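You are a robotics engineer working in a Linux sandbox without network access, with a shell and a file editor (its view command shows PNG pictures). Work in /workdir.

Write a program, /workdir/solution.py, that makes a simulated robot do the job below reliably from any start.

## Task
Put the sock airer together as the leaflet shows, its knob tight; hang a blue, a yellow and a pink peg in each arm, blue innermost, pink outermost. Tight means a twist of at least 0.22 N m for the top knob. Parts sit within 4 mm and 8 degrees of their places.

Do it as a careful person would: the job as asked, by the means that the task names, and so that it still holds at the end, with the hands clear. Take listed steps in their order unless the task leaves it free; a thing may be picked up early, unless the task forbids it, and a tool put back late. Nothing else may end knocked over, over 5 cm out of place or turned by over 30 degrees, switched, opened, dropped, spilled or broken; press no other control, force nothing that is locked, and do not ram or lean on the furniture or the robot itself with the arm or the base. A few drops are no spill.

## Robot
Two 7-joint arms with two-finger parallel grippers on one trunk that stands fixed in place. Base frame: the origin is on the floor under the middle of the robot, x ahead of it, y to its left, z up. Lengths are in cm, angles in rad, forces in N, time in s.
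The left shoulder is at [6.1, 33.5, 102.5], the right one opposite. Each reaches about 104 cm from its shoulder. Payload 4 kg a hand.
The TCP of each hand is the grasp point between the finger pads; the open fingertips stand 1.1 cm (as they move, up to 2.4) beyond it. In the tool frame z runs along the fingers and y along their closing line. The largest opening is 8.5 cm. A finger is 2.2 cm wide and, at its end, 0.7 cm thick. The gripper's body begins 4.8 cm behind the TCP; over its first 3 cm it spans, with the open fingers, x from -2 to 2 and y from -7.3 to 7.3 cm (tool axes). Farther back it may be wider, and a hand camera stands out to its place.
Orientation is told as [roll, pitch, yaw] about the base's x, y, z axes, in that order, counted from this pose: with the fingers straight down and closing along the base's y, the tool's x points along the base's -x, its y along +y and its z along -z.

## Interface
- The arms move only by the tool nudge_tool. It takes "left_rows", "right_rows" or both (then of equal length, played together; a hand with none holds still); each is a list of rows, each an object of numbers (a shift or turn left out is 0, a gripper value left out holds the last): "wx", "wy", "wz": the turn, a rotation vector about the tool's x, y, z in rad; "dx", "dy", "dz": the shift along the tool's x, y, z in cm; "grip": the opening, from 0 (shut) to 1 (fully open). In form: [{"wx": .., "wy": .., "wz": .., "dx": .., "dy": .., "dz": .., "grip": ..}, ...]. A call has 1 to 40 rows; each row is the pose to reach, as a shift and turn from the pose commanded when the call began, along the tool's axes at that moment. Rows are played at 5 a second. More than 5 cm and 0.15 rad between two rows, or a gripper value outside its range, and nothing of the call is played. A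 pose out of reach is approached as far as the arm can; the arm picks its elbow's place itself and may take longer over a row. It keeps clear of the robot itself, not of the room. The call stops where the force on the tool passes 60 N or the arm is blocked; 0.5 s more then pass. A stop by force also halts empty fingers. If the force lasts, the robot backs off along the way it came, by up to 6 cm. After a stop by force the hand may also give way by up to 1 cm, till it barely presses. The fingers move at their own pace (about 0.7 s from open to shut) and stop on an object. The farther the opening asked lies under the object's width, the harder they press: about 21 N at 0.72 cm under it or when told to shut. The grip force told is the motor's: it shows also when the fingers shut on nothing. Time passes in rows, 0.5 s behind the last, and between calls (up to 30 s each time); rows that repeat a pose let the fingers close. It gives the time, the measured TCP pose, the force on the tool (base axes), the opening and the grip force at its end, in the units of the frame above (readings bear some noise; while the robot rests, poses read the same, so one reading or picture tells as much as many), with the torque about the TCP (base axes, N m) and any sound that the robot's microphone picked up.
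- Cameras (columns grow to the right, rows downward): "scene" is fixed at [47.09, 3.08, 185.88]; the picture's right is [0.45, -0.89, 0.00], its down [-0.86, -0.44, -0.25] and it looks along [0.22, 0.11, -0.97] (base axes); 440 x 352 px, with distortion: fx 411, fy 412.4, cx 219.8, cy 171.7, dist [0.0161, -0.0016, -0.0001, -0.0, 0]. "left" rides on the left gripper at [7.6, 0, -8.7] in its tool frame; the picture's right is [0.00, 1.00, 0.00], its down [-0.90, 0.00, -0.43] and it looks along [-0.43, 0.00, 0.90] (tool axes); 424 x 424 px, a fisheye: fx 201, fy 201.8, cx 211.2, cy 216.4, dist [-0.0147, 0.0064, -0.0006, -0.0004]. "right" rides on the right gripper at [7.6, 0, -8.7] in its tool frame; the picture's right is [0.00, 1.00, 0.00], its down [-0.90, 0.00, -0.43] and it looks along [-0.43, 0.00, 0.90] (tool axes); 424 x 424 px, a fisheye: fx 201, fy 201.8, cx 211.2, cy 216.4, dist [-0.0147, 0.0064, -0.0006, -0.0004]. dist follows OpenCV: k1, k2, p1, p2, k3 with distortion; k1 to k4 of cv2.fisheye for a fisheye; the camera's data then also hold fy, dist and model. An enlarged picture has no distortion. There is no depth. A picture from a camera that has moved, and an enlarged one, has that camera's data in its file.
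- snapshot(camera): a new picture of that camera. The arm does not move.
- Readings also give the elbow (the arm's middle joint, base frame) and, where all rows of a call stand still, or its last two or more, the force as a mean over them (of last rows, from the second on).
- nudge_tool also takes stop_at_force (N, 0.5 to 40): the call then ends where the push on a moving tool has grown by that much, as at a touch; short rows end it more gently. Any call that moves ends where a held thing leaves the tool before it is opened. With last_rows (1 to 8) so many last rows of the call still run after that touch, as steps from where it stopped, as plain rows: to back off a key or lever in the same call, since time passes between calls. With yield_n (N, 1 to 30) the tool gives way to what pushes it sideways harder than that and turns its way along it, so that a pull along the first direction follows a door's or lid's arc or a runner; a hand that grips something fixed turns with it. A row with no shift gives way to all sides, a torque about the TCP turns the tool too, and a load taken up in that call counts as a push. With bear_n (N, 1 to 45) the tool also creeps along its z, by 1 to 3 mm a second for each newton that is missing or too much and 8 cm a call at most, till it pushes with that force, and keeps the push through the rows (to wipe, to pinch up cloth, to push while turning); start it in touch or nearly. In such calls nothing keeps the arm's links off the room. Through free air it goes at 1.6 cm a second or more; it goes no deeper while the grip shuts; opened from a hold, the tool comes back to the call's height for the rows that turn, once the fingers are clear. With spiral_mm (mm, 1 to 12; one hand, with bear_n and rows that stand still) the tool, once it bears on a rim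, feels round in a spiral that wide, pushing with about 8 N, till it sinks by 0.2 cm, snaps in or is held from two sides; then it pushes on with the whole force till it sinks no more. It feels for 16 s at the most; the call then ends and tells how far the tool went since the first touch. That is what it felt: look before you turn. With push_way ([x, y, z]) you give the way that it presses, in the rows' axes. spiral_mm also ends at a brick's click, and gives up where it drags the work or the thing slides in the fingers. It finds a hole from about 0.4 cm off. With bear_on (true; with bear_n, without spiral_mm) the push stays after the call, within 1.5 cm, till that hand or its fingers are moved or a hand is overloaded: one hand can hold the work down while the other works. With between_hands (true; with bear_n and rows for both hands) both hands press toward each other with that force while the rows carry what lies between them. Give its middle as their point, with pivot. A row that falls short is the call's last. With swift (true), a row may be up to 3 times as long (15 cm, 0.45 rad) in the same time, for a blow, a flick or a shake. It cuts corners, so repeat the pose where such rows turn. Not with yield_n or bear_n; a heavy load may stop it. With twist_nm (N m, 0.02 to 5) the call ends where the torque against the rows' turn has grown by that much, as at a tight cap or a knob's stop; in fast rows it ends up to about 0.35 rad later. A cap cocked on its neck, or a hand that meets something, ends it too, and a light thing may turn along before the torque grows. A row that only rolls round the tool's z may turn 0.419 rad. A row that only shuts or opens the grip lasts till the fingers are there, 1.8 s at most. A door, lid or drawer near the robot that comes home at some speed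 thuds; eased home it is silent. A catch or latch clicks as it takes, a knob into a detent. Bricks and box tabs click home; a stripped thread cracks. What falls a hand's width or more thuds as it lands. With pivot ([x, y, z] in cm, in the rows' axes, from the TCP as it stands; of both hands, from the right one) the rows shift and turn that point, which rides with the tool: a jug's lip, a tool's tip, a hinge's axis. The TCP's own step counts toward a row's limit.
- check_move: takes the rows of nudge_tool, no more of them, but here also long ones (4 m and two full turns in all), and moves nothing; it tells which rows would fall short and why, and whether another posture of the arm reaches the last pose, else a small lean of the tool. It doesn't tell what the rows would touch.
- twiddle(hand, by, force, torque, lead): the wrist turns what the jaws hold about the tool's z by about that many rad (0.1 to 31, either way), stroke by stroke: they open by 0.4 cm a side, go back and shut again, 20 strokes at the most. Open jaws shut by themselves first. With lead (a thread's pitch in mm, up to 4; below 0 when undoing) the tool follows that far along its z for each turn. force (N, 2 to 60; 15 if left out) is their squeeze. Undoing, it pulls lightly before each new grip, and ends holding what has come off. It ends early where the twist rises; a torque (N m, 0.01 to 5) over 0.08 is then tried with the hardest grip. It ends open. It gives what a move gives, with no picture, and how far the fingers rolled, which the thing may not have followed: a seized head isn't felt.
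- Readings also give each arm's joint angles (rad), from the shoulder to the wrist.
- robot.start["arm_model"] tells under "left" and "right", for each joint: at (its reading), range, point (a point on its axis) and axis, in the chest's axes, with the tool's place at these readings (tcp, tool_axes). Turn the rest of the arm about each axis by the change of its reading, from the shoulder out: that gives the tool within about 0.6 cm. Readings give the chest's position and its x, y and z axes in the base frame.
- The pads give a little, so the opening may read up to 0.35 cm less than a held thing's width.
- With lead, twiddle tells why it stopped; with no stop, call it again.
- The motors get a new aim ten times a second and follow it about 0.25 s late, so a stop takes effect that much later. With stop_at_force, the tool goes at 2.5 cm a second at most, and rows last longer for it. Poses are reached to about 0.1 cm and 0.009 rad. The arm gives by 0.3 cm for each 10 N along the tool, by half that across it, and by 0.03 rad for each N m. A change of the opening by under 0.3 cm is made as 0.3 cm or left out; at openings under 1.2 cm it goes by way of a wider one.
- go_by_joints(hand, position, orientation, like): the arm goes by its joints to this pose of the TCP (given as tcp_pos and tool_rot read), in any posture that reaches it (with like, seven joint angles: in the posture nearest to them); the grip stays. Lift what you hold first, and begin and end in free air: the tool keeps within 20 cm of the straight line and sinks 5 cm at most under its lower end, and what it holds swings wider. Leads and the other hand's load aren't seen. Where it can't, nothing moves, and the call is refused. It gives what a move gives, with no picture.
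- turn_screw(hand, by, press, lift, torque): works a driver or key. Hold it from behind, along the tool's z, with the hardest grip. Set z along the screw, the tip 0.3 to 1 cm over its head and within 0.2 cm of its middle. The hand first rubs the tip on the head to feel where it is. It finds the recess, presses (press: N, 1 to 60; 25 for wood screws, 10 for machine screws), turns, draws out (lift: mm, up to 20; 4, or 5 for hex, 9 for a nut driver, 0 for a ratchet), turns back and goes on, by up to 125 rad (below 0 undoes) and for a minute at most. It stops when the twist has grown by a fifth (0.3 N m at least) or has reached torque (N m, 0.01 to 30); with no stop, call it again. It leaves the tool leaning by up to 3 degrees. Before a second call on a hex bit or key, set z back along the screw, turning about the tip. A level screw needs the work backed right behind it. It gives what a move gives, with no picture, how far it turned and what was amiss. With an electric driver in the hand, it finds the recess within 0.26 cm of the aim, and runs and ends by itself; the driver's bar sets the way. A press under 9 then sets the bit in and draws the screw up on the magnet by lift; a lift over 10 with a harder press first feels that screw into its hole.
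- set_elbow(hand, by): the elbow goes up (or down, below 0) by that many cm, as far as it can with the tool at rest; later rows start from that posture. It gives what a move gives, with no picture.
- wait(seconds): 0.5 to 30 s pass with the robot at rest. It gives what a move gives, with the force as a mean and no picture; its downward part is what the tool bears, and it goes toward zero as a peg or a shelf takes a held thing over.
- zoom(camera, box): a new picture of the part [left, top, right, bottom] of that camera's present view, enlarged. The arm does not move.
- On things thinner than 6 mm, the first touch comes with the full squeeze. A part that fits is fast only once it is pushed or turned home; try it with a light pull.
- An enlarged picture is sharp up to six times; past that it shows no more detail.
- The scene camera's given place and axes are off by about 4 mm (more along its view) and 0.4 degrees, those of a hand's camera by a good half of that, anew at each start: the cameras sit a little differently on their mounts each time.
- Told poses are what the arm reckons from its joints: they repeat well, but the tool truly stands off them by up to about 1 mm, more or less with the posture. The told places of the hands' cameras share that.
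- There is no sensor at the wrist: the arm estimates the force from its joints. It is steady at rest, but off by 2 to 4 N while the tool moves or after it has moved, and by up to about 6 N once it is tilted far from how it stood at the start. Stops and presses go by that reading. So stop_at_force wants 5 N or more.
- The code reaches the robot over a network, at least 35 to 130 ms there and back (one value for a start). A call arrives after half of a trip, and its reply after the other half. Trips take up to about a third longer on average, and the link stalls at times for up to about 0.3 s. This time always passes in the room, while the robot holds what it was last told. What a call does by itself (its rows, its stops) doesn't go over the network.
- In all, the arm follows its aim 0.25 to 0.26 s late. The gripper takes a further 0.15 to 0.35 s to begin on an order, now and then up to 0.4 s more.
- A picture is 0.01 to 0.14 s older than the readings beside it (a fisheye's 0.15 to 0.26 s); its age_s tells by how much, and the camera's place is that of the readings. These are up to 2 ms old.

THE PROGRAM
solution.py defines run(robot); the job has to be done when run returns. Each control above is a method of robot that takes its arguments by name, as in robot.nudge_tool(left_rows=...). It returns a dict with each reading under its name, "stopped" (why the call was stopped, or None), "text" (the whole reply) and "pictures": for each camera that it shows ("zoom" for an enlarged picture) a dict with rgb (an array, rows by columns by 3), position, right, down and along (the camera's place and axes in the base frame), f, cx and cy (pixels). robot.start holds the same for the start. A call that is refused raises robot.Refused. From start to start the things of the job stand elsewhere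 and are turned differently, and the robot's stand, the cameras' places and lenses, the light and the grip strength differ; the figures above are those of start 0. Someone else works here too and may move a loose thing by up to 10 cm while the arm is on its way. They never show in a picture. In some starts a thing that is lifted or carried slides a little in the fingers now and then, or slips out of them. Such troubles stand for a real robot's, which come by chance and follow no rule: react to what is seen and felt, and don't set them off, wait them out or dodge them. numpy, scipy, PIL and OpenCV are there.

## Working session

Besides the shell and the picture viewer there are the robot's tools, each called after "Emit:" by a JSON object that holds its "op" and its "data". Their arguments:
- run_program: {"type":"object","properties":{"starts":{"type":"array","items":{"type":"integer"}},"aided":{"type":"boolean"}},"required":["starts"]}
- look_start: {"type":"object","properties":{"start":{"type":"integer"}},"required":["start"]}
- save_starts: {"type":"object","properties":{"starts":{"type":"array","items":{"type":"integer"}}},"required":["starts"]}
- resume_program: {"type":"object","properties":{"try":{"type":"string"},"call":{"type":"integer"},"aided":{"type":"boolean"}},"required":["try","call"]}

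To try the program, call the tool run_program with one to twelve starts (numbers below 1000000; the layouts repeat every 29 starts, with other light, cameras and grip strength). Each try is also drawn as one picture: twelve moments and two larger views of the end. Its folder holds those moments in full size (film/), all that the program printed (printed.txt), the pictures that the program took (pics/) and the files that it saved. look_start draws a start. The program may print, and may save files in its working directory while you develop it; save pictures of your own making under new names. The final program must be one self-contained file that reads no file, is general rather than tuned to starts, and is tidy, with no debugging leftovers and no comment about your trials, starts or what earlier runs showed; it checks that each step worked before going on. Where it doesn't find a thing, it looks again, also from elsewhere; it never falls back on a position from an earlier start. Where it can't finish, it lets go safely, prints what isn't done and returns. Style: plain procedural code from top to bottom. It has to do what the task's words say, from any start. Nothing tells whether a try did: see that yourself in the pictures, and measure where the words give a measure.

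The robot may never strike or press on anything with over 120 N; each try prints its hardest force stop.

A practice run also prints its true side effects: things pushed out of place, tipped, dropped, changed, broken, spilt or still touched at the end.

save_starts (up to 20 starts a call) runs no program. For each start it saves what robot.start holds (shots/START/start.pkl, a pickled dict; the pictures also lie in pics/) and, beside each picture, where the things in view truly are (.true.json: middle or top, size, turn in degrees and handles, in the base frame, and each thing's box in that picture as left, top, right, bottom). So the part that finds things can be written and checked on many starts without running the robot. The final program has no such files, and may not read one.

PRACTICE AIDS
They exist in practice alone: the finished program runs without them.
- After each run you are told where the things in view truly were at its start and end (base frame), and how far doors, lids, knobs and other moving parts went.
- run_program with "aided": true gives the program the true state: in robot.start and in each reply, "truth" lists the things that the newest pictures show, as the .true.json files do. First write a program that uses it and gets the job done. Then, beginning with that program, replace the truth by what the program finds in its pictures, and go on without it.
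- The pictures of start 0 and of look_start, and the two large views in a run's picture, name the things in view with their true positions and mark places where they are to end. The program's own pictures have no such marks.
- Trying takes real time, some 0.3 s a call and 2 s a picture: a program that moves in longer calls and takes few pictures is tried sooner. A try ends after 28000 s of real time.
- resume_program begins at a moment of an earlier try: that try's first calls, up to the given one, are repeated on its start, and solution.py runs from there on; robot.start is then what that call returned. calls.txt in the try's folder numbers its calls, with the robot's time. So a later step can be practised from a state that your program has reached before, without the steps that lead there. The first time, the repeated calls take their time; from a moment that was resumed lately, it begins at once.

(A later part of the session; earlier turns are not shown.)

```bash
cd /workdir && cat src/60_move.py
```

```text
# ---------------------------------------------------------------- moving about

HEIGHTS = (0, 82, 88, 94, 100, 106, 112)


def body_of(hand):
    """A gripper and its load as boxes in the tool's frame."""
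    load = state["load"][hand]
    carried = placed(load["hold"], SHAPES[load["part"]["kind"]]["solids"]) if load else NO_BOXES
    return np.r_[hand_solids(reading(hand, "opening")), carried]


def cheapest_path(hand, paths):
    """Of several paths, that which is short, easy on the arm and clear of everything, and its cost."""
    other = OTHER[hand]
    body, solids = body_of(hand), np.r_[obstacles(), limbs(other)[:2], placed(tool(other), body_of(other))]

    def cost(path):
        room = gaps(placed(path, body), solids, 2.5).reshape(len(path), -1).min(1)
        awkward = np.minimum(strain(hand, np.array(path)), 100)
        return np.sum(0.02 + 0.1 * (2.5 - room) ** 3 + 10 * (room < 0) + 0.02 * awkward)

    return min(((path, cost(path)) for path in paths), key=lambda pair: pair[1])


def way_out(hand, start, back, height):
    """A path that backs off along the tool and then rises to a height."""
    corner = drawn_in(hand, start @ pose(-back * Z))
    top = drawn_in(hand, shifted(corner, Z * max(height - corner[2, 3], 0)))
    return [start] + steps(start, corner, 1) + steps(corner, top, 1)


def route(hand, goal, heights):
    """The three legs, up, across and down, of the best way to a pose."""
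    best, least = None, np.inf
    for height in heights:
        (up, first), (down, last) = (cheapest_path(hand, [way_out(hand, end, back, height) for back in (0, 7, 14)])
                                     for end in (state["aim"][hand], goal))
        if first + last < least:
            across, middle = cheapest_path(hand, [sweep(hand, up[-1], down[-1], way) for way in (False, True)])
            if first + middle + last < least:
                best, least = (up, across, down[::-1]), first + middle + last
    return best


def travel(hand, goal):
    """Takes the tool to a pose; where the arm can't follow the way there, it goes by its joints, high up."""
    up, across, down = route(hand, goal, HEIGHTS)
    rows = sum((thinned(leg) + leg[-1:] for leg in (up, across, down) if len(leg) > 3 or leg is across), [])
    if not (np.isfinite(strain(hand, np.array(across))).all() and follow(hand, rows)):
        up, _, down = route(hand, goal, HEIGHTS[-1:])
        follow(hand, thinned(up))
        swing_over(hand, down[0])
        follow(hand, thinned(down))
    if apart(goal, tool(hand))[0] > 1.5:
        raise Setback(f"the {hand} hand did not get where it was sent")
    slide(hand, goal)


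def settle(hand, goal):
    """Goes a short way to a pose, and corrects the aim until the readings agree with it."""
    slide(hand, goal, 1.2)
    for _ in range(2):
        distance, angle = apart(goal, tool(hand))
        if distance > 0.03 or angle > 0.004:
            follow(hand, [state["aim"][hand] @ inverse(tool(hand)) @ goal] * 3)


def withdraw(hand, distance):
    """Takes an open hand slowly away from what lies between its fingers."""
    start = state["aim"][hand]
    ends = [drawn_in(hand, shifted(start, distance * unit(share * Z - (1 - share) * start[:3, 2])))
            for share in (0, 0.5, 1)]
    glide(hand, cheapest_path(hand, [steps(start, end, 1.1) for end in ends])[0])


def park(hand, outward=85 * DEG):
    if apart(rest_pose(hand, outward), tool(hand))[0] > 2:
        travel(hand, rest_pose(hand, outward))


# ---------------------------------------------------------------- looking closely

IN_FINGERS = (0.15, 0.03, 0.15, 0.012, 0.08, 0.012)
BUILT = (0.5, 0.5, 0.06, 0.015, 0.015, 0.08)
IN_SEAT = (0.03, 0.03, 1.0, 0.02, 0.02, 0.06)


def close_up(hand, solids):
    """A view by the hand's camera that just holds the solids."""
    eye = camera_pose(hand)[:3, 3]
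    rays = unit(corners(grown(solids, 1.0)).reshape(-1, 3) - eye)
    outermost = rays[(rays @ rays.mean(0)).argmin()]
    centre = unit(outermost + rays[(rays @ outermost).argmin()])
    least = 3.8 / length(corners(solids) - eye).min()
    return look(hand, eye + centre, np.tan(np.clip(0.9 * np.arccos((rays @ centre).min()), least, 0.75)))


def overlook(hand, point):
    """Surveys the table round a point with a hand's camera."""
    park(OTHER[hand])
    travel(hand, viewpoint(hand, point - 9 * turn(Z * heading_of(hand, point)) @ X))
    survey(look(hand, point, 25, 16))


def align_by_fingers(hand, point):
    """Finds how the hand's camera sits on its mount, from the open fingers in front of the table."""
    park(OTHER[hand])
    grip(hand, FULL_OPENING)
    travel(hand, viewpoint(hand, point))
    balance(look(hand, point, 25, 8), 1.0)
    view = look(hand, apply(tool(hand), -Z), 6.3, 31.7)
    return align(view, SHAPES["fingers"], tool(hand), 0.7, (0.3, 0.3, 0.3, 0.005, 0.005, 0.005))


def measure_loose(hand, part):
    if not find_again(part, close_up(hand, solids_of([part]))):
        raise Setback(f"the {part['name']} is not where it was")


def measure_load(hand, part):
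    """Finds with a hand's camera how a part sits in the fingers that hold it."""
    holder = holder_of(part)
    load, model = state["load"][holder], SHAPES[part["kind"]]
    pads = tool(holder) @ pose((fingertip(load["width"]) - 0.7) * Z)
    for margin, span, swings in ((0, 0.7, [0]), (3, 2.0, np.linspace(-1.5, 1.5, 31))):
        view = screened(close_up(hand, grown(solids_of([part]), margin)), part)
        guesses = [pads @ pose(rotation=turn(Y * swing)) @ inverse(pads) @ part["pose"] for swing in swings]
        slack = np.multiply(IN_FINGERS, (1 + margin, 1, 1 + margin, 1, 1, 1))
        match = locate(model, guesses, view, tinted(view, part["colour"]), span, slack, pads)
        if match.share > SEEN:
            part["pose"], load["hold"] = match.pose, inverse(tool(holder)) @ match.pose
            return


def host_shape(seat):
    """The shape that tells where a seat is, and the things that it is made of."""
    host = seat["host"]["part"]
    return (SHAPES["hub on post"], [host, host["host"]]) if host["kind"] == "hub" else (SHAPES[host["kind"]], [host])


def measure_host(hand, seat):
    """Measures the part that has the seat."""
    model, pieces = host_shape(seat)
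    host, slender = pieces[0], pieces[0]["kind"] == "post"
    if slender:
        measure_host(hand, seat["host"])
    yaw = np.arctan2(host["pose"][1, 0], host["pose"][0, 0])
    guess = pose([*host["pose"][:2, 3], seat["host"]["height"]], turn(Z * yaw))
    view = screened(close_up(hand, solids_of([host])), *pieces)
    match = locate(model, [guess], view, tinted(view, host["colour"]), 0.2 if slender else 1.0, BUILT, guess)
    if match.share < SEEN:
        raise Setback(f"the {host['name']} is not where it was")
    relocate(host, match.pose)


def height_in_seat(hand, part, seat):
    """How far a part that has been let go stands above its place."""
    measure_host(hand, seat)
    kind, home = part["kind"], seat_pose(seat)
    view = screened(close_up(hand, solids_of([part])), part)
    yaws = np.arange(0, 60, 15) * DEG if kind == "knob" else [0]
    guesses = [home @ pose(rise * Z) @ spin(yaw) for rise in np.arange(0, ENTRY[kind], 0.5) for yaw in yaws]
    match = locate(SHAPES[kind], guesses, view, tinted(view, part["colour"]), 0.2, IN_SEAT, home)
    if match.share < SEEN:
        seat["part"] = None
        part.update(status="missing", host=None)
        raise Setback(f"the {part['name']} is not in its place")
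    rise = max(apply(inverse(home), match.pose[:3, 3])[2], 0)
    part["pose"] = home @ pose(rise * Z)
    return rise
```

```bash
cd /workdir && cat src/70_act.py; cat dev/hooks.py dev/build.py dev/lg dev/ed.py
```

```text
# ---------------------------------------------------------------- taking and passing parts

def holder_of(part):
    return next(hand for hand, load in state["load"].items() if load and load["part"] is part)


def squared(kind, hold, width):
    """How a part lies in the tool's frame once the pads have pressed it flat and to the middle."""
    closing = hold[1, :3]
    face = unit(closing * (1, 1, 0)) if kind == "knob" else np.sign(closing) * (np.abs(closing) == np.abs(closing).max())
    pads = pose((fingertip(width) - 0.7) * Z)
    hold = pads @ pose(rotation=turn(turn_onto(hold[:3, :3] @ face, Y))) @ inverse(pads) @ hold
    return shifted(hold, -hold[1, 3] * Y)


def let_go(hand, room=FINGER_ROOM, distance=4.0):
    state["load"][hand] = None
    grip(hand, reading(hand, "opening") + room)
    state["aim"][hand] = tool(hand)
    withdraw(hand, distance)


def close_on(hand, part, grasp, measure):
    """From just before a grasp, goes in, makes sure that the part is still there, and shuts the fingers."""
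    table = state["grasps"][part["kind"]]
    way, width = table["poses"][grasp], table["widths"][grasp]
    try:
        settle(hand, part["pose"] @ way @ pose(-3.5 * Z))
        press(hand, state["aim"][hand] @ pose(3.5 * Z), 8)
        measure(hand, part)
        distance, angle = apart(part["pose"] @ way, tool(hand))
        if distance > 0.6 or angle > 0.25:
            raise Setback(f"the {hand} hand did not get round the {part['name']}")
        grip(hand, 0)
        if abs(reading(hand, "opening") - width + 0.1) > 0.45:
            grip(hand, max(width, reading(hand, "opening")) + FINGER_ROOM)
            raise Setback(f"the {hand} hand did not get hold of the {part['name']}")
    except Setback:
        part["shunned"] += 2.0 * (np.abs(table["poses"] - way).max((1, 2)) < 0.7)
        withdraw(hand, 6)
        raise
    hold = squared(part["kind"], inverse(tool(hand)) @ part["pose"], width)
    state["load"][hand] = {"part": part, "width": width, "hold": hold}
    part["status"] = "held"


def take(part, where):
    """Picks up a loose part by a grasp from which it can be brought to that pose."""
    kind, table = part["kind"], state["grasps"][part["kind"]]
    for _ in range(3):
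        planned, way = part["pose"], best_way(part, where, table, picking_costs(part))
        if not np.isfinite(way["cost"]):
            raise Setback(f"no hand can take the {part['name']}")
        hand, grasp = way["hand"], way["grasp"]
        park(OTHER[hand])
        travel(hand, drawn_in(hand, planned @ table["poses"][grasp] @ HOVER))
        grip(hand, table["openings"][grasp])
        measure_loose(hand, part)
        distance, angle = apart(planned, part["pose"])
        if distance < 0.4 and angle < 0.1:
            break
    close_on(hand, part, grasp, measure_loose)
    lift = 0.6 if kind == "foot" else 2.8 if part["standing"] else 2.0
    slide(hand, drawn_in(hand, shifted(state["aim"][hand], lift * Z)), 0.4)
    measure_load(hand, part)


def present_grasp(part):
    """The grasp by which a part is held, as a table of one."""
    load = state["load"][holder_of(part)]
    return grasp_table(part["kind"], [(inverse(load["hold"]), load["width"], load["width"] + FINGER_ROOM, 0.0)])


def hand_over(part, way):
    giver = holder_of(part)
    taker, table = OTHER[giver], state["grasps"][part["kind"]]
    travel(giver, way["meeting"] @ inverse(state["load"][giver]["hold"]))
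    measure_load(giver, part)
    grip(taker, table["openings"][way["taken"]])
    travel(taker, part["pose"] @ table["poses"][way["taken"]] @ HOVER)
    measure_load(taker, part)
    close_on(taker, part, way["taken"], measure_load)
    let_go(giver, distance=7.0)
    park(giver)
    measure_load(taker, part)


def put_down(part):
    """Lays a held part on a free spot of a board."""
    hand, kind, solids = holder_of(part), part["kind"], obstacles(part)
    spots = [apply(board["pose"], (x, y, 0)) for board in things("loose", kind="board")
             for x in range(-9, 10, 3) for y in range(5, 27, 3)]
    turns = [laid(kind, 0 * Z, turn(Z * yaw * DEG) @ turn(rest)) for rest in RESTS[kind] for yaw in range(0, 360, 20)]
    places = np.array([shifted(turned, spot * (1, 1, 0)) for spot in spots for turned in turns])
    poses = places @ inverse(state["load"][hand]["hold"])
    costs = strain(hand, poses) + 4 * (1 + poses[:, 2, 2])
    likely = np.argsort(costs)[:1500]
    room = gaps(placed(shifted(poses[likely], Z), body_of(hand)), solids, 1.0).reshape(len(likely), -1).min(1)
    best = likely[np.argmin(costs[likely] - 10 * np.minimum(room, 0.9))]
    park(OTHER[hand])
    travel(hand, shifted(poses[best], 2.5 * Z))
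    press(hand, shifted(poses[best], -0.6 * Z), 6, 0.2)
    part.update(pose=places[best], status="loose", standing=False)
    let_go(hand)


# ---------------------------------------------------------------- fitting parts

TOUCH = 7
# The push that takes each kind of part home, and the height above home under which it has found its way in.
PUSH = {"post": 12, "hub": 24, "arm": 10, "knob": TOUCH, "peg": 17}
FOUND = {"post": 1.2, "hub": 1.3, "arm": 1.0, "knob": 1.08, "peg": 3.0}
# Where the fingertips may press on each kind of part, and how far apart.
CROWNS = {"post": (17.9 * Z, 0.0), "hub": (1.1 * Z, 3.0), "arm": (TENON * X + 0.4 * Z, 0.0), "peg": (0 * Z, 0.0)}
HOME = 0.35
TIGHT = 0.3


def place_foot(seat, foot):
    """Slides the foot to where both hands reach the airer well."""
    site = building_site(foot)
    site = min((site @ spin(k * np.pi / 2) for k in range(4)), key=lambda one: apart(one, foot["pose"])[1])
    distance, angle = apart(site, foot["pose"])
    if distance > 1 or angle > 0.1:
        take(foot, site)
        hand = holder_of(foot)
        goal = site @ inverse(state["load"][hand]["hold"])
        slide(hand, shifted(goal, 0.6 * Z), 1.0)
        slide(hand, goal)
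        foot.update(pose=site, status="loose")
        let_go(hand)
        measure_loose(hand, foot)
    foot["status"] = "fitted"
    seat.update(part=foot, done=True)


def vantage(hand, part, seat, over):
    """Of some tool poses near this one, that from which the camera sees most round the seat's mouth."""
    model, pieces = host_shape(seat)
    mouth = seat_pose(seat) @ (TENON * (part["kind"] == "arm"), 0, ENTRY[part["kind"]] * (part["kind"] == "hub"), 1)
    others, solids = solids_of(present_but(part, *pieces), "core"), obstacles()

    def merit(offset):
        where = shifted(over, offset)
        screens = placed(where, np.r_[finger_screens(reading(hand, "opening")), body_of(hand)[14:]])
        view = blank_view(where @ state["mount"][hand], np.r_[others, screens])
        points = apply(pieces[0]["pose"], visible_edges(model, pieces[0]["pose"], view)[0])
        shown = np.log(np.exp(-(length(points - mouth[:3]) / 5) ** 2).sum() + 1)
        room = clearance(placed(where, body_of(hand)), solids, 1.0)
        return shown - 0.08 * length(offset) - 0.1 * strain(hand, where) + 2 * room

    offsets = [rise * Z + radius * turn(Z * k * np.pi / 4) @ X
               for rise in (0, 2.5) for radius in (0, 2.5, 4.5) for k in range(8 if radius else 1)]
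    return shifted(over, max(offsets, key=merit))


def push_in(part, seat, position):
    """Brings a held part over its seat and pushes it in; where it lands on the rim, it tries a little aside."""
    hand, kind = holder_of(part), part["kind"]

    def tool_at(height):
        return shifted(like_poses(kind, seat_pose(seat))[position], height * Z) @ inverse(state["load"][hand]["hold"])

    def rise():
        return part["pose"][2, 3] - seat_pose(seat)[2, 3]

    def push(force):
        depth = max(rise(), 0) + 0.5 + GIVE * force
        press(hand, shifted(state["aim"][hand], -depth * Z), force, max(depth / 38, 0.2))

    for attempt in range(8):
        if attempt % 3 == 0:
            travel(hand, vantage(hand, part, seat, tool_at(ENTRY[kind] + 1.3)))
            measure_host(hand, seat)
        measure_load(hand, part)
        aside = 0.11 * np.sqrt(attempt) * turn(2.4 * attempt * Z) @ X
        settle(hand, shifted(tool_at(ENTRY[kind] + 0.5), aside))
        over = state["aim"][hand]
        push(TOUCH)
        if rise() < ENTRY[kind] - 0.3 and PUSH[kind] > TOUCH:
            push(PUSH[kind])
        if rise() < FOUND[kind]:
            return
        slide(hand, shifted(over, 0.4 * Z), 0.4)
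    raise Setback(f"the {part['name']} did not go in")


def fit_held(part, seat):
    """Gets a held part into its seat, passing it from hand to hand if need be."""
    for _ in range(4):
        hand = holder_of(part)
        so_far = np.array([[0 if one == hand else np.inf] for one in HANDS])
        way = best_way(part, seat_pose(seat), present_grasp(part), so_far)
        if not np.isfinite(way["cost"]):
            break
        if way["meeting"] is None:
            push_in(part, seat, way["position"])
            part.update(status="fitted", host=seat["host"]["part"])
            seat["part"] = part
            let_go(hand)
            return hand
        hand_over(part, way)
    put_down(part)
    raise Setback(f"the {part['name']} has to be taken anew")


def tamp(part, seat):
    """Presses on a part with the fingertips; gives the hand, which stays above it."""
    kind = part["kind"]
    crown, opening = CROWNS[kind]
    ways = [fan(crown, turn(Z * angle * DEG) @ X, -Z, opening, [0.1], 30, room=0) for angle in range(0, 180, 30)]
    table = grasp_table(kind, sum(ways, []))
    costs = stance_costs(table, seat_pose(seat), obstacles(part), table["seating"], 5)
    side, best = np.unravel_index(costs.argmin(), costs.shape)
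    hand, way, force = HANDS[side], table["poses"][best], max(1.2 * PUSH[kind], 20)
    park(OTHER[hand])
    travel(hand, drawn_in(hand, shifted(part["pose"] @ way, 3 * Z)))
    grip(hand, 6.0)
    rise = height_in_seat(hand, part, seat)
    grip(hand, opening)
    settle(hand, shifted(part["pose"] @ way, Z))
    over = state["aim"][hand]
    press(hand, shifted(over, -(1.3 + rise + GIVE * force) * Z), force, 0.25)
    slide(hand, drawn_in(hand, shifted(over, 2 * Z)), 1.0)
    grip(hand, 6.0)
    return hand


def check_home(hand, part, seat):
    """Makes sure that a part sits all the way down; hand is that which is above it, if any."""
    if not hand or height_in_seat(hand, part, seat) > HOME:
        if height_in_seat(tamp(part, seat), part, seat) > HOME:
            raise Setback(f"the {part['name']} does not go home")


def on_knob(hand, knob):
    """The upright tool pose that holds the knob's flanks, with the wrist wound back."""
    point = knob["pose"][:3, 3] + Z * (0.4 + fingertip(4.05))
    return facing(point, heading_of(hand, point)) @ spin(-1.8)


def roll(hand, angle, count, **options):
    """Rolls the tool; tells whether the twist rose to that of a tight knob."""
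    rows = [{"wz": angle * (k + 1) / count} for k in range(count)]
    stopped = call("nudge_tool", **{f"{hand}_rows": rows}, twist_nm=TIGHT, **options)["stopped"]
    return "torque" in (stopped or "")


def tighten(knob, seat):
    """Screws the knob down until a slow turn meets the twist wanted."""
    hand = min(HANDS, key=lambda one: strain(one, shifted(on_knob(one, knob), 2 * Z)))
    park(OTHER[hand])
    for _ in range(8):
        grip(hand, 6.0)
        travel(hand, drawn_in(hand, shifted(on_knob(hand, knob), 3.5 * Z)))
        rise = height_in_seat(hand, knob, seat)
        settle(hand, shifted(on_knob(hand, knob), 2 * Z))
        settle(hand, on_knob(hand, knob))
        grip(hand, 0)
        if rise > 0.55:
            roll(hand, 3.6, 24, bear_n=8)
        resisted = "twist" in (call("twiddle", hand=hand, by=31, lead=1.25, torque=TIGHT)["stopped"] or "")
        if resisted:
            grip(hand, 0)
        tight = resisted and roll(hand, 0.6, 30)
        let_go(hand)
        if tight and height_in_seat(hand, knob, seat) < HOME:
            return
    raise Setback("the knob is not tight")


def do_step(seats):
    """Fills one of several like seats, and checks it."""
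    name = seats[0]["name"]
    loose = [thing for thing in things("loose") if thing["name"] == name]
    hand, seat = None, next((seat for seat in seats if seat["part"]), None)
    if not seat:
        if not things("held"):
            if not loose:
                raise Setback(f"no {name} is to be seen")
            if name == "foot":
                return place_foot(seats[0], loose[0])
            part, part["seat"] = next_pair(loose, seats)
            take(part, seat_pose(part["seat"]))
        part = things("held")[0]
        seat = part["seat"]
        hand = fit_held(part, seat)
    if name == "knob":
        tighten(seat["part"], seat)
    else:
        check_home(hand, seat["part"], seat)
    seat["part"]["pose"], seat["done"] = seat_pose(seat), True


# ---------------------------------------------------------------- the job

def look_around(name, attempt):
    """Takes the hands out of the way and surveys the table; a missing part is also sought from nearby."""
    for hand in HANDS:
        if state["load"][hand]:
            travel(hand, viewpoint(hand, apply(bench_frame(), (-28 * SIDE[hand], 10, 0))))
        else:
            park(hand, (85 - 25 * (attempt % 2 == 0)) * DEG)
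    survey(look("scene", table_middle(), 70, 14))
    for hand, x, y in itertools.product(HANDS, (28, 8), (8, 26)):
        if not things("held") and any(thing["name"] == name for thing in things("missing")):
            overlook(hand, apply(bench_frame(), (-x * SIDE[hand], y, 0)))


def get_ready():
    """Finds all things and makes the three cameras agree."""
    for hand in HANDS:
        swing_over(hand, rest_pose(hand))
    scene = look("scene", table_middle(), 70, 14)
    balance(scene, 0.4)
    survey(scene)
    if things("missing", kind="board"):
        raise Setback("the boards with the parts are not to be seen")
    boards = sorted(things("loose", kind="board"), key=lambda board: (inverse(bench_frame()) @ board["pose"])[0, 3])
    for hand, board in zip(HANDS, boards):
        if not any(align_by_fingers(hand, apply(board["pose"], spot)) for spot in ((0, 14, 0), (0, 24, 0), (12, 20, 0))):
            raise Setback(f"the {hand} camera does not show its fingers")
        overlook(hand, apply(board["pose"], (0, 12, 0)))
    model = joined([(SHAPES["board"], board["pose"]) for board in boards])
    align(scene, model, np.eye(4), 2.0, (0.6, 0.6, 1.0, 0.01, 0.01, 0.01))
    for post in things("loose", kind="post"):
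        if post["standing"]:
            add_thing("stand", "brown", post["pose"], "fixed")


def undone(seats):
    return [seat for seat in seats if not seat["done"]]


def complete(seats):
    """Fills a group of like seats, looking again after each setback."""
    setbacks = 0
    while undone(seats) and setbacks < 8:
        try:
            if setbacks:
                look_around(seats[0]["name"], setbacks)
            do_step(undone(seats))
            setbacks = 0
        except (Setback, state["robot"].Refused) as trouble:
            print(f"Trying again: {trouble}.")
            setbacks += 1


def run(robot):
    wake(robot)
    list_things()
    state["grasps"] = {kind: grasp_table(kind, grasp_list(kind)) for kind in SYMMETRY}
    state["seats"] = list_seats()
    get_ready()
    for name in dict.fromkeys(seat["name"] for seat in state["seats"]):
        group = [seat for seat in state["seats"] if seat["name"] == name]
        complete(group)
        if undone(group) and "peg" not in name:
            break
    for part in things("held"):
        put_down(part)
    for hand in HANDS:
        park(hand)
    left_over = [seat["name"] for seat in undone(state["seats"])]
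    print("Not done: " + ", ".join(left_over) if left_over else "The sock airer is complete.")


# ======================= development hooks
import pickle as _pk, time as _tm, traceback as _tb, base64 as _b64, zlib as _zl
np.set_printoptions(precision=2, suppress=True, linewidth=250)
_D = {'calls': 0, 'truth': [], 'n': 0, 'views': [], 't0': _tm.time(), 'states': [], 'match': None}
_logf = open('log.txt', 'w')
def _log(*a):
    _logf.write('%4d %6.0f ' % (_D['calls'], state.get('reading', {}).get('clock', 0)) + ' '.join(str(x) for x in a) + '\n'); _logf.flush()
def _wrap(name):
    def deco(f):
        g = globals()[name]
        globals()[name] = lambda *a, **k: f(g, *a, **k)
    return deco
_print = print
def print(*a):
    _log('PRINT', *a); _print(*a)
@_wrap('call')
def _(g, name, **k):
    try: r = g(name, **k)
    except Exception as e:
        _D['calls'] += 1; _log('REFUSED', name, e); raise
    _D['calls'] += 1
    if name == 'zoom' and r.get('truth'): _D['truth'] = r['truth']
    h = k.get('hand') or ('left' if 'left_rows' in k else 'right')
    if r.get('stopped') or r.get('heard') or name in ('twiddle', 'go_by_joints') or 'twist_nm' in k:
        _log('  !', name, h, r.get('stopped'), r.get('heard'), r.get('fingers rolled', ''), r.get(h + '_tcp_pos'), 'F', r.get(h + '_force'), 'M', r.get(h + '_wrist_torque'))
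    return r
_CEN = {'arm': (0, 0, -1), 'peg': (0, 0, -3), 'post': (0, 0, 8.95), 'foot': (0, 0, 2.6)}
def _err(t, W=None):
    W = t['pose'] if W is None else W
    m = apply(W, _CEN.get(t['kind'], (0, 0, 0))); tilt = np.arccos(np.clip(W[2, 2], -1, 1)) / DEG; yaw = np.arctan2(W[1, 0], W[0, 0]) / DEG
    s = '%s#%d %s y%.1f t%.1f' % (t['name'], t['number'], m, yaw, tilt)
    c = [u for u in _D['truth'] if t['kind'] in u['name'] and (t['kind'] != 'peg' or t['colour'] in u['name'])]
    if c:
        u = min(c, key=lambda u: length(u['centre'] - m))
        if length(u['centre'] - m) < 3: s += ' ERR %s y%.0f t%.0f' % (m - u['centre'], (yaw - u['yaw'] + 45) % 90 - 45, tilt - u['tilt'])
    return s
@_wrap('locate')
def _(g, model, guesses, view, *a, **k):
    m = g(model, guesses, view, *a, **k); _D['match'] = model, m, view, guesses, a[1:]; return m
def _overlay(view, items):
    im = (255 * (np.clip(view['rgb'], 0, 255) / 255.) ** .8).astype('u1')
    for model, W in items:
        for u in visible_edges(model, W, view)[1]: cv2.circle(im, tuple(np.round(u * 16).astype(int).tolist()), 12, (255, 0, 0), -1, cv2.LINE_AA, 4)
    return im
def _keep(tag, t):
    if not _D['match']: return
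    model, m, view, guesses, args = _D['match']; _D['match'] = None; _D['n'] += 1
    _log('  v%d' % _D['n'], tag, view['camera'], 'q%.2f e%.1f' % (m.share, m.evidence), _err(t, t['pose'] if tag == 'loose' else m.pose))
    _D['views'].append({'n': _D['n'], 'tag': tag, 'kind': t['kind'], 'colour': t['colour'], 'model': next((k for k, v in SHAPES.items() if v is model), None), 'match': tuple(m), 'guesses': guesses, 'args': args, 'truth': _D['truth'],
        'tool': tool(view['camera']), 'view': {**{k: v for k, v in view.items() if k not in ('rgb', 'chroma')}, 'jpg': cv2.imencode('.jpg', np.clip(view['rgb'] * .9, 0, 255).astype('u1'), [1, 97, cv2.IMWRITE_JPEG_SAMPLING_FACTOR, cv2.IMWRITE_JPEG_SAMPLING_FACTOR_444])[1]}})
def _measured(name, tag, pick):
    @_wrap(name)
    def _(g, *a):
        try: r = g(*a)
        finally: _keep(tag, pick(*a))
        if tag == 'seated': _log('  rise %.2f' % r)
        return r
_measured('measure_loose', 'loose', lambda h, p: p)
_measured('measure_host', 'host', lambda h, s: s['host']['part'])
_measured('height_in_seat', 'seated', lambda h, p, s: p)
@_wrap('measure_load')
def _(g, h, p):
    L = state['load'][holder_of(p)]; a = L['hold']; r = g(h, p); _keep('load', p)
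    d = pose(-1.5 * Z) @ L['hold'] @ inverse(a) @ pose(1.5 * Z); _log('     moved in hand', d[:3, 3], turn_vector(d[:3, :3]) / DEG, 'op', reading(h, 'opening')); return r
@_wrap('survey')
def _(g, view):
    t = _tm.process_time(); r = g(view); _D['n'] += 1
    _log('survey s%d' % _D['n'], view['camera'], 'cpu %.0f' % (_tm.process_time() - t), 'missing', [t['name'] for t in things('missing')])
    im = _overlay(dict(view, blockers=NO_BOXES), [(SHAPES[t['kind']], t['pose']) for t in things('loose', 'fitted')])
    cv2.imwrite('s%d.jpg' % _D['n'], im[..., ::-1], [1, 85])
    if things('missing'): _pk.dump(({**view, 'chroma': None, 'rgb': np.clip(view['rgb'], 0, 255).astype('u1')}, _frozen()), open('s%d.pkl' % _D['n'], 'wb'))
    return r
@_wrap('best_way')
def _(g, p, where, table, before):
    w = g(p, where, table, before); G = table['poses'][w['grasp']]
    _log('way', p['name'], w['hand'], 'cost %.1f' % w['cost'], 'HANDOVER' * (w['meeting'] is not None), 'g%d' % w['grasp'], 'at', G[:3, 3], 'z', G[:3, 2], 'y', G[:3, 1], 'hold %.1f' % table['holding'][w['grasp']]); return w
@_wrap('route')
def _(g, h, goal, heights):
    t = _tm.process_time(); r = g(h, goal, heights); path = sum(r, []); o = OTHER[h]
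    room = gaps(placed(path, body_of(h)), np.r_[obstacles(), limbs(o)[:2], placed(tool(o), body_of(o))], 2.5).reshape(len(path), -1).min(1)
    if room.min() < min(1.2, room[0] - .1, room[-1] - .1) or room.min() < 0 or len(heights) == 1 or not np.isfinite(strain(h, np.array(path)).max()):
        _log('  route', h, 'n', [len(x) for x in r], 'room %.1f (%.1f %.1f)' % (room.min(), room[0], room[-1]), 'strain', [round(float(strain(h, np.array(x)).max()), 1) for x in r], 'cpu %.1f' % (_tm.process_time() - t))
    return r
@_wrap('follow')
def _(g, h, path, **k):
    r = g(h, path, **k)
    if not r and not k: _log('  SHORT', h, path[-1][:3, 3], tool(h)[:3, 3], 'angle %.2f' % apart(path[-1], tool(h))[1], reading(h, 'joint angles'), np.array(posture(h, tool(h))), state['reading']['text'][:200].replace('\n', ' '))
    return r
@_wrap('press')
def _(g, h, goal, *a):
    r = g(h, goal, *a); L = state['load'][h]
    if L or not r: _log('  press', r, 'left', tool(h)[:3, 3] - goal[:3, 3], 'F', reading(h, 'force'), 'off seat %s' % (L['part']['pose'][:3, 3] - seat_pose(L['part']['seat'])[:3, 3]) if L and L['part'].get('seat') else '')
    return r
def _frozen():
    return _pk.dumps({k: v for k, v in state.items() if k not in ('robot', 'grasps', 'lens')})
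@_wrap('do_step')
def _(g, seats):
    _log('STEP', len(_D['states']), seats[0]['name'], len(seats), 'real %.0f cpu %.0f' % (_tm.time() - _D['t0'], _tm.process_time()))
    _D['states'].append((_D['calls'], _frozen()))
    if len(_D['states']) > _MAXSTEPS: raise KeyboardInterrupt
    return g(seats)
@_wrap('get_ready')
def _(g, *a):
    if not _RESUME: return g(*a)
    r = state['reading']; state.update(_pk.loads(_zl.decompress(_b64.b64decode(_RESUME)))); call('wait', seconds=.5)
@_wrap('wake')
def _(g, robot):
    if _RESUME and 'left_tcp_pos' not in robot.start: robot.start.update({k: v for k, v in robot.wait(seconds=.5).items() if k != 'pictures'})
    g(robot)
@_wrap('run')
def _(g, robot):
    try: g(robot)
    except KeyboardInterrupt: print('cut short')
    except Exception: print(_tb.format_exc()[-400:])
    _log('END real %.0f cpu %.0f' % (_tm.time() - _D['t0'], _tm.process_time()))
    _pk.dump({'views': _D['views'], 'states': _D['states']}, open('z.pkl', 'wb'))
"""build.py final | dev [maxsteps] [run step]"""
import sys,glob,pickle,zlib,base64
src=''.join(open(f).read() for f in sorted(glob.glob('/workdir/src/[0-9]*.py')))
if sys.argv[1]=='dev':
    res=''
    if len(sys.argv)>3:
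        c,s=pickle.load(open(f'/workdir/runs/{sys.argv[3]}/z.pkl','rb'))['states'][int(sys.argv[4])]; print('call',c); res=base64.b64encode(zlib.compress(s)).decode()
    src+=open('/workdir/dev/hooks.py').read()+f'_MAXSTEPS={sys.argv[2] if len(sys.argv)>2 else 60}\n_RESUME={res!r}\n'
compile(src,'s','exec'); open('/workdir/solution.py','w').write(src)
#!/bin/bash
# lg run from to
sed -E 's/nudge_tool (left|right) stopped in row ([0-9]+) \([a-z ]+\): /row \2 /; s/the force on the tool changed by as much as was asked.*tool got/FORCE/; s/ +/ /g; s/\[ /[/g; s/ \]/]/g' runs/$1/log.txt | awk -v a=$2 -v b=$3 '$1>=a && $1<=b' | grep -v "FORCE None" | awk '/moved in hand/{s=$0; gsub(/[][]/," ",s); n=split(s,f," "); if (f[6]^2+f[7]^2+f[8]^2<0.015 && f[9]^2+f[10]^2+f[11]^2<2.3) next} {print}' | cut -c1-${4:-190}
import glob
def sub(a,b,n=1):
    fs=[f for f in sorted(glob.glob('/workdir/src/[0-9]*.py'))+['/workdir/dev/hooks.py'] if a in open(f).read()]
    assert len(fs)==1,(fs,a); s=open(fs[0]).read(); assert s.count(a)==n,(s.count(a),a); open(fs[0],'w').write(s.replace(a,b))
def func(name,new):
    import re
    for f in sorted(glob.glob('/workdir/src/[0-9]*.py')):
        s=open(f).read(); m=re.search(r'^def %s\(.*?(?=\n\n\n|\n*\Z)'%name,s,re.S|re.M)
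        if m:
            new=new.strip('\n'); open(f,'w').write(s[:m.start()]+new+s[m.end()+(0 if new else 3):]); return
    raise KeyError(name)
```

```bash
cd /workdir && ls runs | tail -12; du -sh runs; cat dev/v.py; for r in runs/019*; do echo $r; tail -3 $r/log.txt | cut -c1-200; done
```

```text
017_start3
017_start6
017_start8
018_start1
018_start2
018_start4
019_start0
019_start1
019_start2
019_start4
019_start5
019_start7
1.9G	runs
from lib import *
def views(run):
    out={}
    for r in pickle.load(open(f'/workdir/runs/{run}/z.pkl','rb'))['views']: out[r['n']]=r
    return out
def dec(r):
    v=dict(r['view']); v['rgb']=cv2.imdecode(v['jpg'],1).astype('f4')/.9; return v
def pic(r,s=1,W=None):
    v=dec(r); im=draw(v,[(SHAPES[r['model']],r['match'][2] if W is None else W)],s); cv2.putText(im,'%d %s %.2f'%(r['n'],r['tag'],r['match'][1]),(3,14),0,.5,(0,0,255),1); return im
if __name__=='__main__':
    s=float(sys.argv[1]); ims=[]
    for a in sys.argv[2:]:
        if 'start' in a: V=views(a)
        else: ims.append(pic(V[int(a)],s))
    mont(ims,'/workdir/pics/a.png',int(1700/400/s),1)
runs/019_start0
<run_path>.Setback: the boards with the parts are not to be seen

  30     19 END real 94 cpu 27
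runs/019_start1
1144   1871 STEP 32 pink peg 4 real 3072 cpu 571
1144   1871 PRINT cut short
1144   1871 END real 3072 cpu 571
runs/019_start2
 921   1090 PRINT Trying again: no arm is to be seen.
 923   1098 PRINT Not done: arm, knob, blue peg, blue peg, blue peg, blue peg, yellow peg, yellow peg, yellow peg, yellow peg, pink peg, pink peg, pink peg, pink peg
 923   1098 END real 1429 cpu 301
runs/019_start4
 406    489 PRINT Trying again: the post is not where it was.
 408    497 PRINT Not done: post, hub, arm, arm, arm, arm, knob, blue peg, blue peg, blue peg, blue peg, yellow peg, yellow peg, yellow peg, yellow peg, pink peg, pink peg, pink peg, pink peg
 408    497 END real 729 cpu 243
runs/019_start5
 505    688   press None left [ 0.03 -0.01  0.86] F [ 0.5 -0.9  0.1] off seat [ 10.76 -33.75 -14.91]
 509    697 PRINT Not done: arm, knob, blue peg, blue peg, blue peg, blue peg, yellow peg, yellow peg, yellow peg, yellow peg, pink peg, pink peg, pink peg, pink peg
 509    697 END real 1092 cpu 247
runs/019_start7
1789   2476 STEP 32 pink peg 3 real 3287 cpu 644
1789   2476 PRINT cut short
1789   2476 END real 3287 cpu 644
```

View /workdir/start0/pics/000_scene.png

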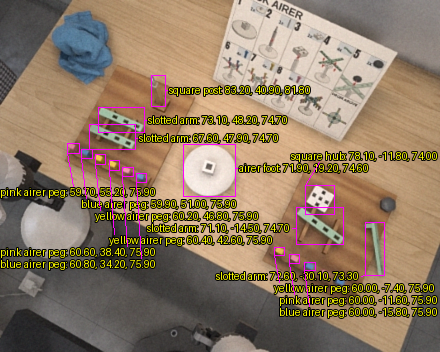

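```bash
cd /workdir && grep -n "STEP" runs/019_start5/log.txt | cut -c1-80 | head -12; dev/lg 019_start5 150 420 200
```

```text
6:  54     82 STEP 0 foot 1 real 209 cpu 65
16:  76    130 STEP 1 post 1 real 253 cpu 71
34: 101    171 STEP 2 hub 1 real 299 cpu 76
54: 129    223 STEP 3 arm 4 real 373 cpu 82
78: 161    273 STEP 4 arm 3 real 440 cpu 89
102: 198    338 STEP 5 arm 2 real 516 cpu 97
124: 229    389 STEP 6 arm 1 real 576 cpu 105
155: 301    464 STEP 7 arm 1 real 697 cpu 133
160: 334    497 STEP 8 arm 1 real 756 cpu 151
165: 367    529 STEP 9 arm 1 real 814 cpu 171
170: 400    561 STEP 10 arm 1 real 874 cpu 191
175: 433    594 STEP 11 arm 1 real 936 cpu 208
 150 258 press None left [0.03 0.1 3.05] F [0.8 -0.8 -1.7] off seat [-0.04 0.14 1.89]
 152 260 v31 load right q0.74 e15.6 arm#18 [53.98 16.24 92.17] y160.6 t0.3 ERR [0.08 0.04 -0.03] y-0 t0
 156 268 press None left [0.01 -0.01 1.02] F [0.3 -1.9 -1.1] off seat [-0.04 0.08 -0.07]
 157 270 press None left [0.08 -0.01 1.28] F [-0.7 -1.4 -0.1] off seat [0.04 0.06 -0.09]
 160 273 v32 host right q0.60 e8.4 hub#4 [61.36 13.61 88.84] y-20.5 t0.3 ERR [-0.04 0.01 0.04] y-1 t-2
 161 273 v33 seated right q0.55 e6.2 arm#18 [53.87 16.4 88.93] y159.5 t0.5 ERR [0.07 -0. -0.07] y-1 t-3
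 161 273 rise 0.00
 161 273 STEP 4 arm 3 real 440 cpu 89
 161 273 way arm left cost 2.1 g231 at [-3.6 0. 1.78] z [0. 0. -1.] y [-0. -1. -0.] hold 0.3
 168 292 v34 loose left q0.91 e26.2 arm#19 [67.17 31.48 72.87] y130.0 t4.6 ERR [-0.03 -0.02 -0.03] y0 t-0
 168 292 way arm left cost 2.1 g231 at [-3.6 0. 1.78] z [0. 0. -1.] y [-0. -1. -0.] hold 0.3
 171 295 v35 loose left q0.92 e21.4 arm#19 [67.1 31.42 72.94] y130.1 t6.8 ERR [-0.1 -0.08 0.04] y0 t2
 175 303 press None left [-0.02 0.01 -0.01] F [0.2 -0.5 0.4] 
 176 303 v36 loose left q0.91 e25.0 arm#19 [67.18 31.49 72.86] y130.1 t4.8 ERR [-0.02 -0.01 -0.04] y0 t-0
 179 308 v37 load left q0.81 e17.7 arm#19 [67.04 31.46 74.78] y130.4 t6.7 ERR [-0.06 -0.04 -0.02] y0 t2
 179 308 way arm left cost 0.8 g0 at [-3.69 -0.01 1.87] z [0. 0. -1.] y [-0. -1. -0.] hold 0.3
 182 316 v38 host left q0.73 e18.5 hub#4 [61.26 13.61 88.8] y-20.3 t0.6 ERR [-0.14 0.01 -0.] y-0 t-1
 183 316 v39 load left q0.79 e16.7 arm#19 [65.62 7.62 95.18] y-20.7 t0.1 ERR [0.02 0.12 -0.02] y0 t-4
 187 324 press None left [0.06 -0.02 2.97] F [0.7 -0.2 3.] off seat [0.1 -0.07 1.95]
 189 326 v40 load left q0.77 e16.1 arm#19 [68.75 10.77 92.29] y-20.2 t0.9 ERR [0.05 0.07 -0.01] y-0 t-4
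 193 332 press None left [0.09 -0.03 2.35] F [1.7 0.2 2.] off seat [0.09 0.06 1.27]
 194 335 press None left [0.06 0.06 1.29] F [2.6 0. 0.7] off seat [0.16 0.12 0.]
 197 338 v41 host left q0.70 e12.1 hub#4 [61.49 13.52 88.83] y-20.9 t0.2 ERR [-0.01 0.02 0.03] y0 t0
 198 338 v42 seated left q0.79 e16.3 arm#19 [68.98 10.67 89.22] y-21.0 t0.1 ERR [-0.02 0.07 0.02] y-0 t-1
 198 338 rise 0.00
 198 338 STEP 5 arm 2 real 516 cpu 97
 198 338 way arm left cost 2.4 g243 at [-2.63 0. 1.85] z [-0.5 0. -0.87] y [-0. -1. -0.] hold 0.5
 201 345 v43 loose left q0.87 e21.5 arm#20 [65.98 51.6 74.69] y-93.8 t3.6 ERR [-0.02 -0. -0.01] y0 t-0
 201 345 way arm left cost 1.6 g237 at [-3.1 0. 1.88] z [-0.26 0. -0.97] y [-0. -1. -0.] hold 0.4
 204 349 v44 loose left q0.92 e20.1 arm#20 [66.12 51.56 74.77] y-93.8 t6.9 ERR [0.12 -0.04 0.07] y0 t3
 204 349 way arm left cost 1.9 g243 at [-2.63 0. 1.85] z [-0.5 0. -0.87] y [-0. -1. -0.] hold 0.5
 207 353 v45 loose left q0.87 e21.3 arm#20 [65.99 51.64 74.68] y-93.8 t3.6 ERR [-0.01 0.04 -0.02] y0 t-0
 211 362 press None left [-0.07 0.08 -0.08] F [0.8 0. 0.4] 
 212 362 v46 loose left q0.75 e16.3 arm#20 [66. 51.58 74.68] y-94.0 t3.7 ERR [0. -0.02 -0.02] y-0 t-0
 215 366 v47 load left q0.70 e14.2 arm#20 [65.99 51.58 76.73] y-94.0 t3.5 ERR [-0.01 -0.02 0.03] y0 t-1
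 215 366 way arm left cost 0.8 g0 at [-2.76 -0.01 1.88] z [-0.5 0. -0.87] y [-0. -1. 0.] hold 0.6
 219 375 v48 host left q0.76 e17.4 hub#4 [61.53 13.46 88.83] y-20.9 t0.3 ERR [0.03 -0.04 0.03] y0 t0
 220 375 v49 load left q0.65 e12.6 arm#20 [59.78 21.03 95.06] y68.9 t0.6 ERR [-0.02 -0.07 -0.04] y-0 t1
 224 384 press None left [-0.03 -0. 1.09] F [1.4 1.9 1.3] off seat [-0.01 0.02 -0.]
 225 386 press None left [0.02 0.01 1.25] F [1.3 1.4 1.2] off seat [0.02 0.02 -0.06]
 228 389 v50 host left q0.52 e5.8 hub#4 [61.63 13.66 88.8] y-20.9 t0.2 ERR [0.03 -0.04 -0.] y0 t-2
 229 389 v51 seated left q0.50 e4.6 arm#20 [64.48 21.15 88.65] y69.5 t0.2 ERR [-0.02 -0.05 -0.35] y0 t-3
 229 389 rise 0.00
 229 389 STEP 6 arm 1 real 576 cpu 105
 229 389 way arm right cost 2.5 g102 at [-4.5 0. 2.23] z [-0.26 0. -0.97] y [0. 1. 0.] hold 0.9
 234 403 v52 loose right q0.89 e18.8 arm#17 [71.36 -22.91 74.09] y-96.6 t14.0 ERR [0.16 -0.01 0.19] y0 t1
 234 403 way arm right cost 2.5 g102 at [-4.5 0. 2.23] z [-0.26 0. -0.97] y [0. 1. 0.] hold 0.9
 237 407 v53 loose right q0.88 e20.7 arm#17 [71.19 -22.9 73.97] y-96.8 t12.3 ERR [-0.01 -0. 0.07] y0 t-1
 237 407 way arm right cost 2.6 g102 at [-4.5 0. 2.23] z [-0.26 0. -0.97] y [0. 1. 0.] hold 0.9
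 240 411 v54 loose right q0.86 e19.6 arm#17 [71.33 -22.94 73.73] y-96.6 t13.2 ERR [0.13 -0.04 -0.17] y0 t0
 244 419 press None left [0.04 -0.12 0.2] F [-0.8 -4.5 3.2] 
 245 419 v55 loose right q0.75 e12.9 arm#17 [71.21 -22.78 74.03] y-96.6 t14.5 ERR [0.01 0.12 0.13] y0 t2
 248 424 v56 load right q0.56 e6.1 arm#17 [71.33 -22.83 75.72] y-96.0 t15.3 ERR [0.13 0.07 0.02] y-0 t2
 248 424 way arm right cost 1.3 g0 at [-4.51 -0.01 2.05] z [-0.22 0. -0.98] y [0.01 1. -0.] hold 0.5
 251 430 v57 host right q0.77 e14.4 hub#4 [61.67 13.69 88.82] y-20.7 t0.2 ERR [0.07 -0.01 0.02] y0 t-2
 252 430 v58 load right q0.56 e6.6 arm#17 [56.3 6.14 92.56] y-110.7 t0.5 ERR [0.1 0.04 -0.04] y-1 t-5
 256 436 press None left [0.04 0.06 3.17] F [-0.2 -2.8 -1.] off seat [0.06 0.09 2.1]
 258 438 v59 load right q0.58 e6.9 arm#17 [58.9 6.18 92.11] y-110.4 t0.4 ERR [0.1 -0.02 0.01] y-0 t-5
 262 444 press None left [0.08 -0.01 3.18] F [1.4 -2. -2.2] off seat [0.02 0.11 2.13]
 264 446 v60 load right q0.56 e6.4 arm#17 [58.61 6.33 92.27] y-111.0 t1.2 ERR [0.11 0.03 -0.03] y0 t-5
 268 452 press None left [-0.01 0. 2.56] F [1.8 -0.1 -1.2] off seat [0.03 -0.18 1.48]
 269 453 press None left [0.1 0.04 2.68] F [1.2 -0.2 -0.8] off seat [0.12 -0.13 1.36]
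 271 458 ! nudge_tool right None thud [57.92, 10.49, 95.74] F [1.0, -1.6, -1.7] M [0.23, 0.24, 0.16]
 273 459 v61 host right q0.16 e-7.1 hub#4 [61.41 14.84 88.8] y-22.2 t0.1
 273 459 PRINT Trying again: the hub is not where it was.
 301 464 survey s62 scene cpu 16 missing []
 301 464 STEP 7 arm 1 real 697 cpu 133
 301 464 way arm right cost 1.2 g0 at [-4.56 -0.03 2.11] z [-0.21 0. -0.98] y [0.01 1. -0.] hold 0.6
 304 488 v63 host right q0.17 e-6.7 hub#4 [61.09 14.89 88.79] y-19.1 t0.1
 304 488 PRINT Trying again: the hub is not where it was.
 334 497 survey s64 scene cpu 16 missing []
 334 497 STEP 8 arm 1 real 756 cpu 151
 334 497 way arm right cost 1.2 g0 at [-4.56 -0.03 2.11] z [-0.21 0. -0.98] y [0.01 1. -0.] hold 0.6
 337 520 v65 host right q0.19 e-6.2 hub#4 [61.16 14.95 88.79] y-19.7 t0.1
 337 520 PRINT Trying again: the hub is not where it was.
 367 529 survey s66 scene cpu 16 missing []
 367 529 STEP 9 arm 1 real 814 cpu 171
 367 529 way arm right cost 1.2 g0 at [-4.56 -0.03 2.11] z [-0.21 0. -0.98] y [0.01 1. -0.] hold 0.6
 370 552 v67 host right q0.18 e-6.4 hub#4 [61.11 14.95 88.79] y-19.8 t0.1
 370 552 PRINT Trying again: the hub is not where it was.
 400 561 survey s68 scene cpu 17 missing []
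 400 561 STEP 10 arm 1 real 874 cpu 191
 400 561 way arm right cost 1.2 g0 at [-4.56 -0.03 2.11] z [-0.21 0. -0.98] y [0.01 1. -0.] hold 0.6
 403 585 v69 host right q0.17 e-6.7 hub#4 [61.11 14.9 88.8] y-19.8 t0.1
 403 585 PRINT Trying again: the hub is not where it was.
```

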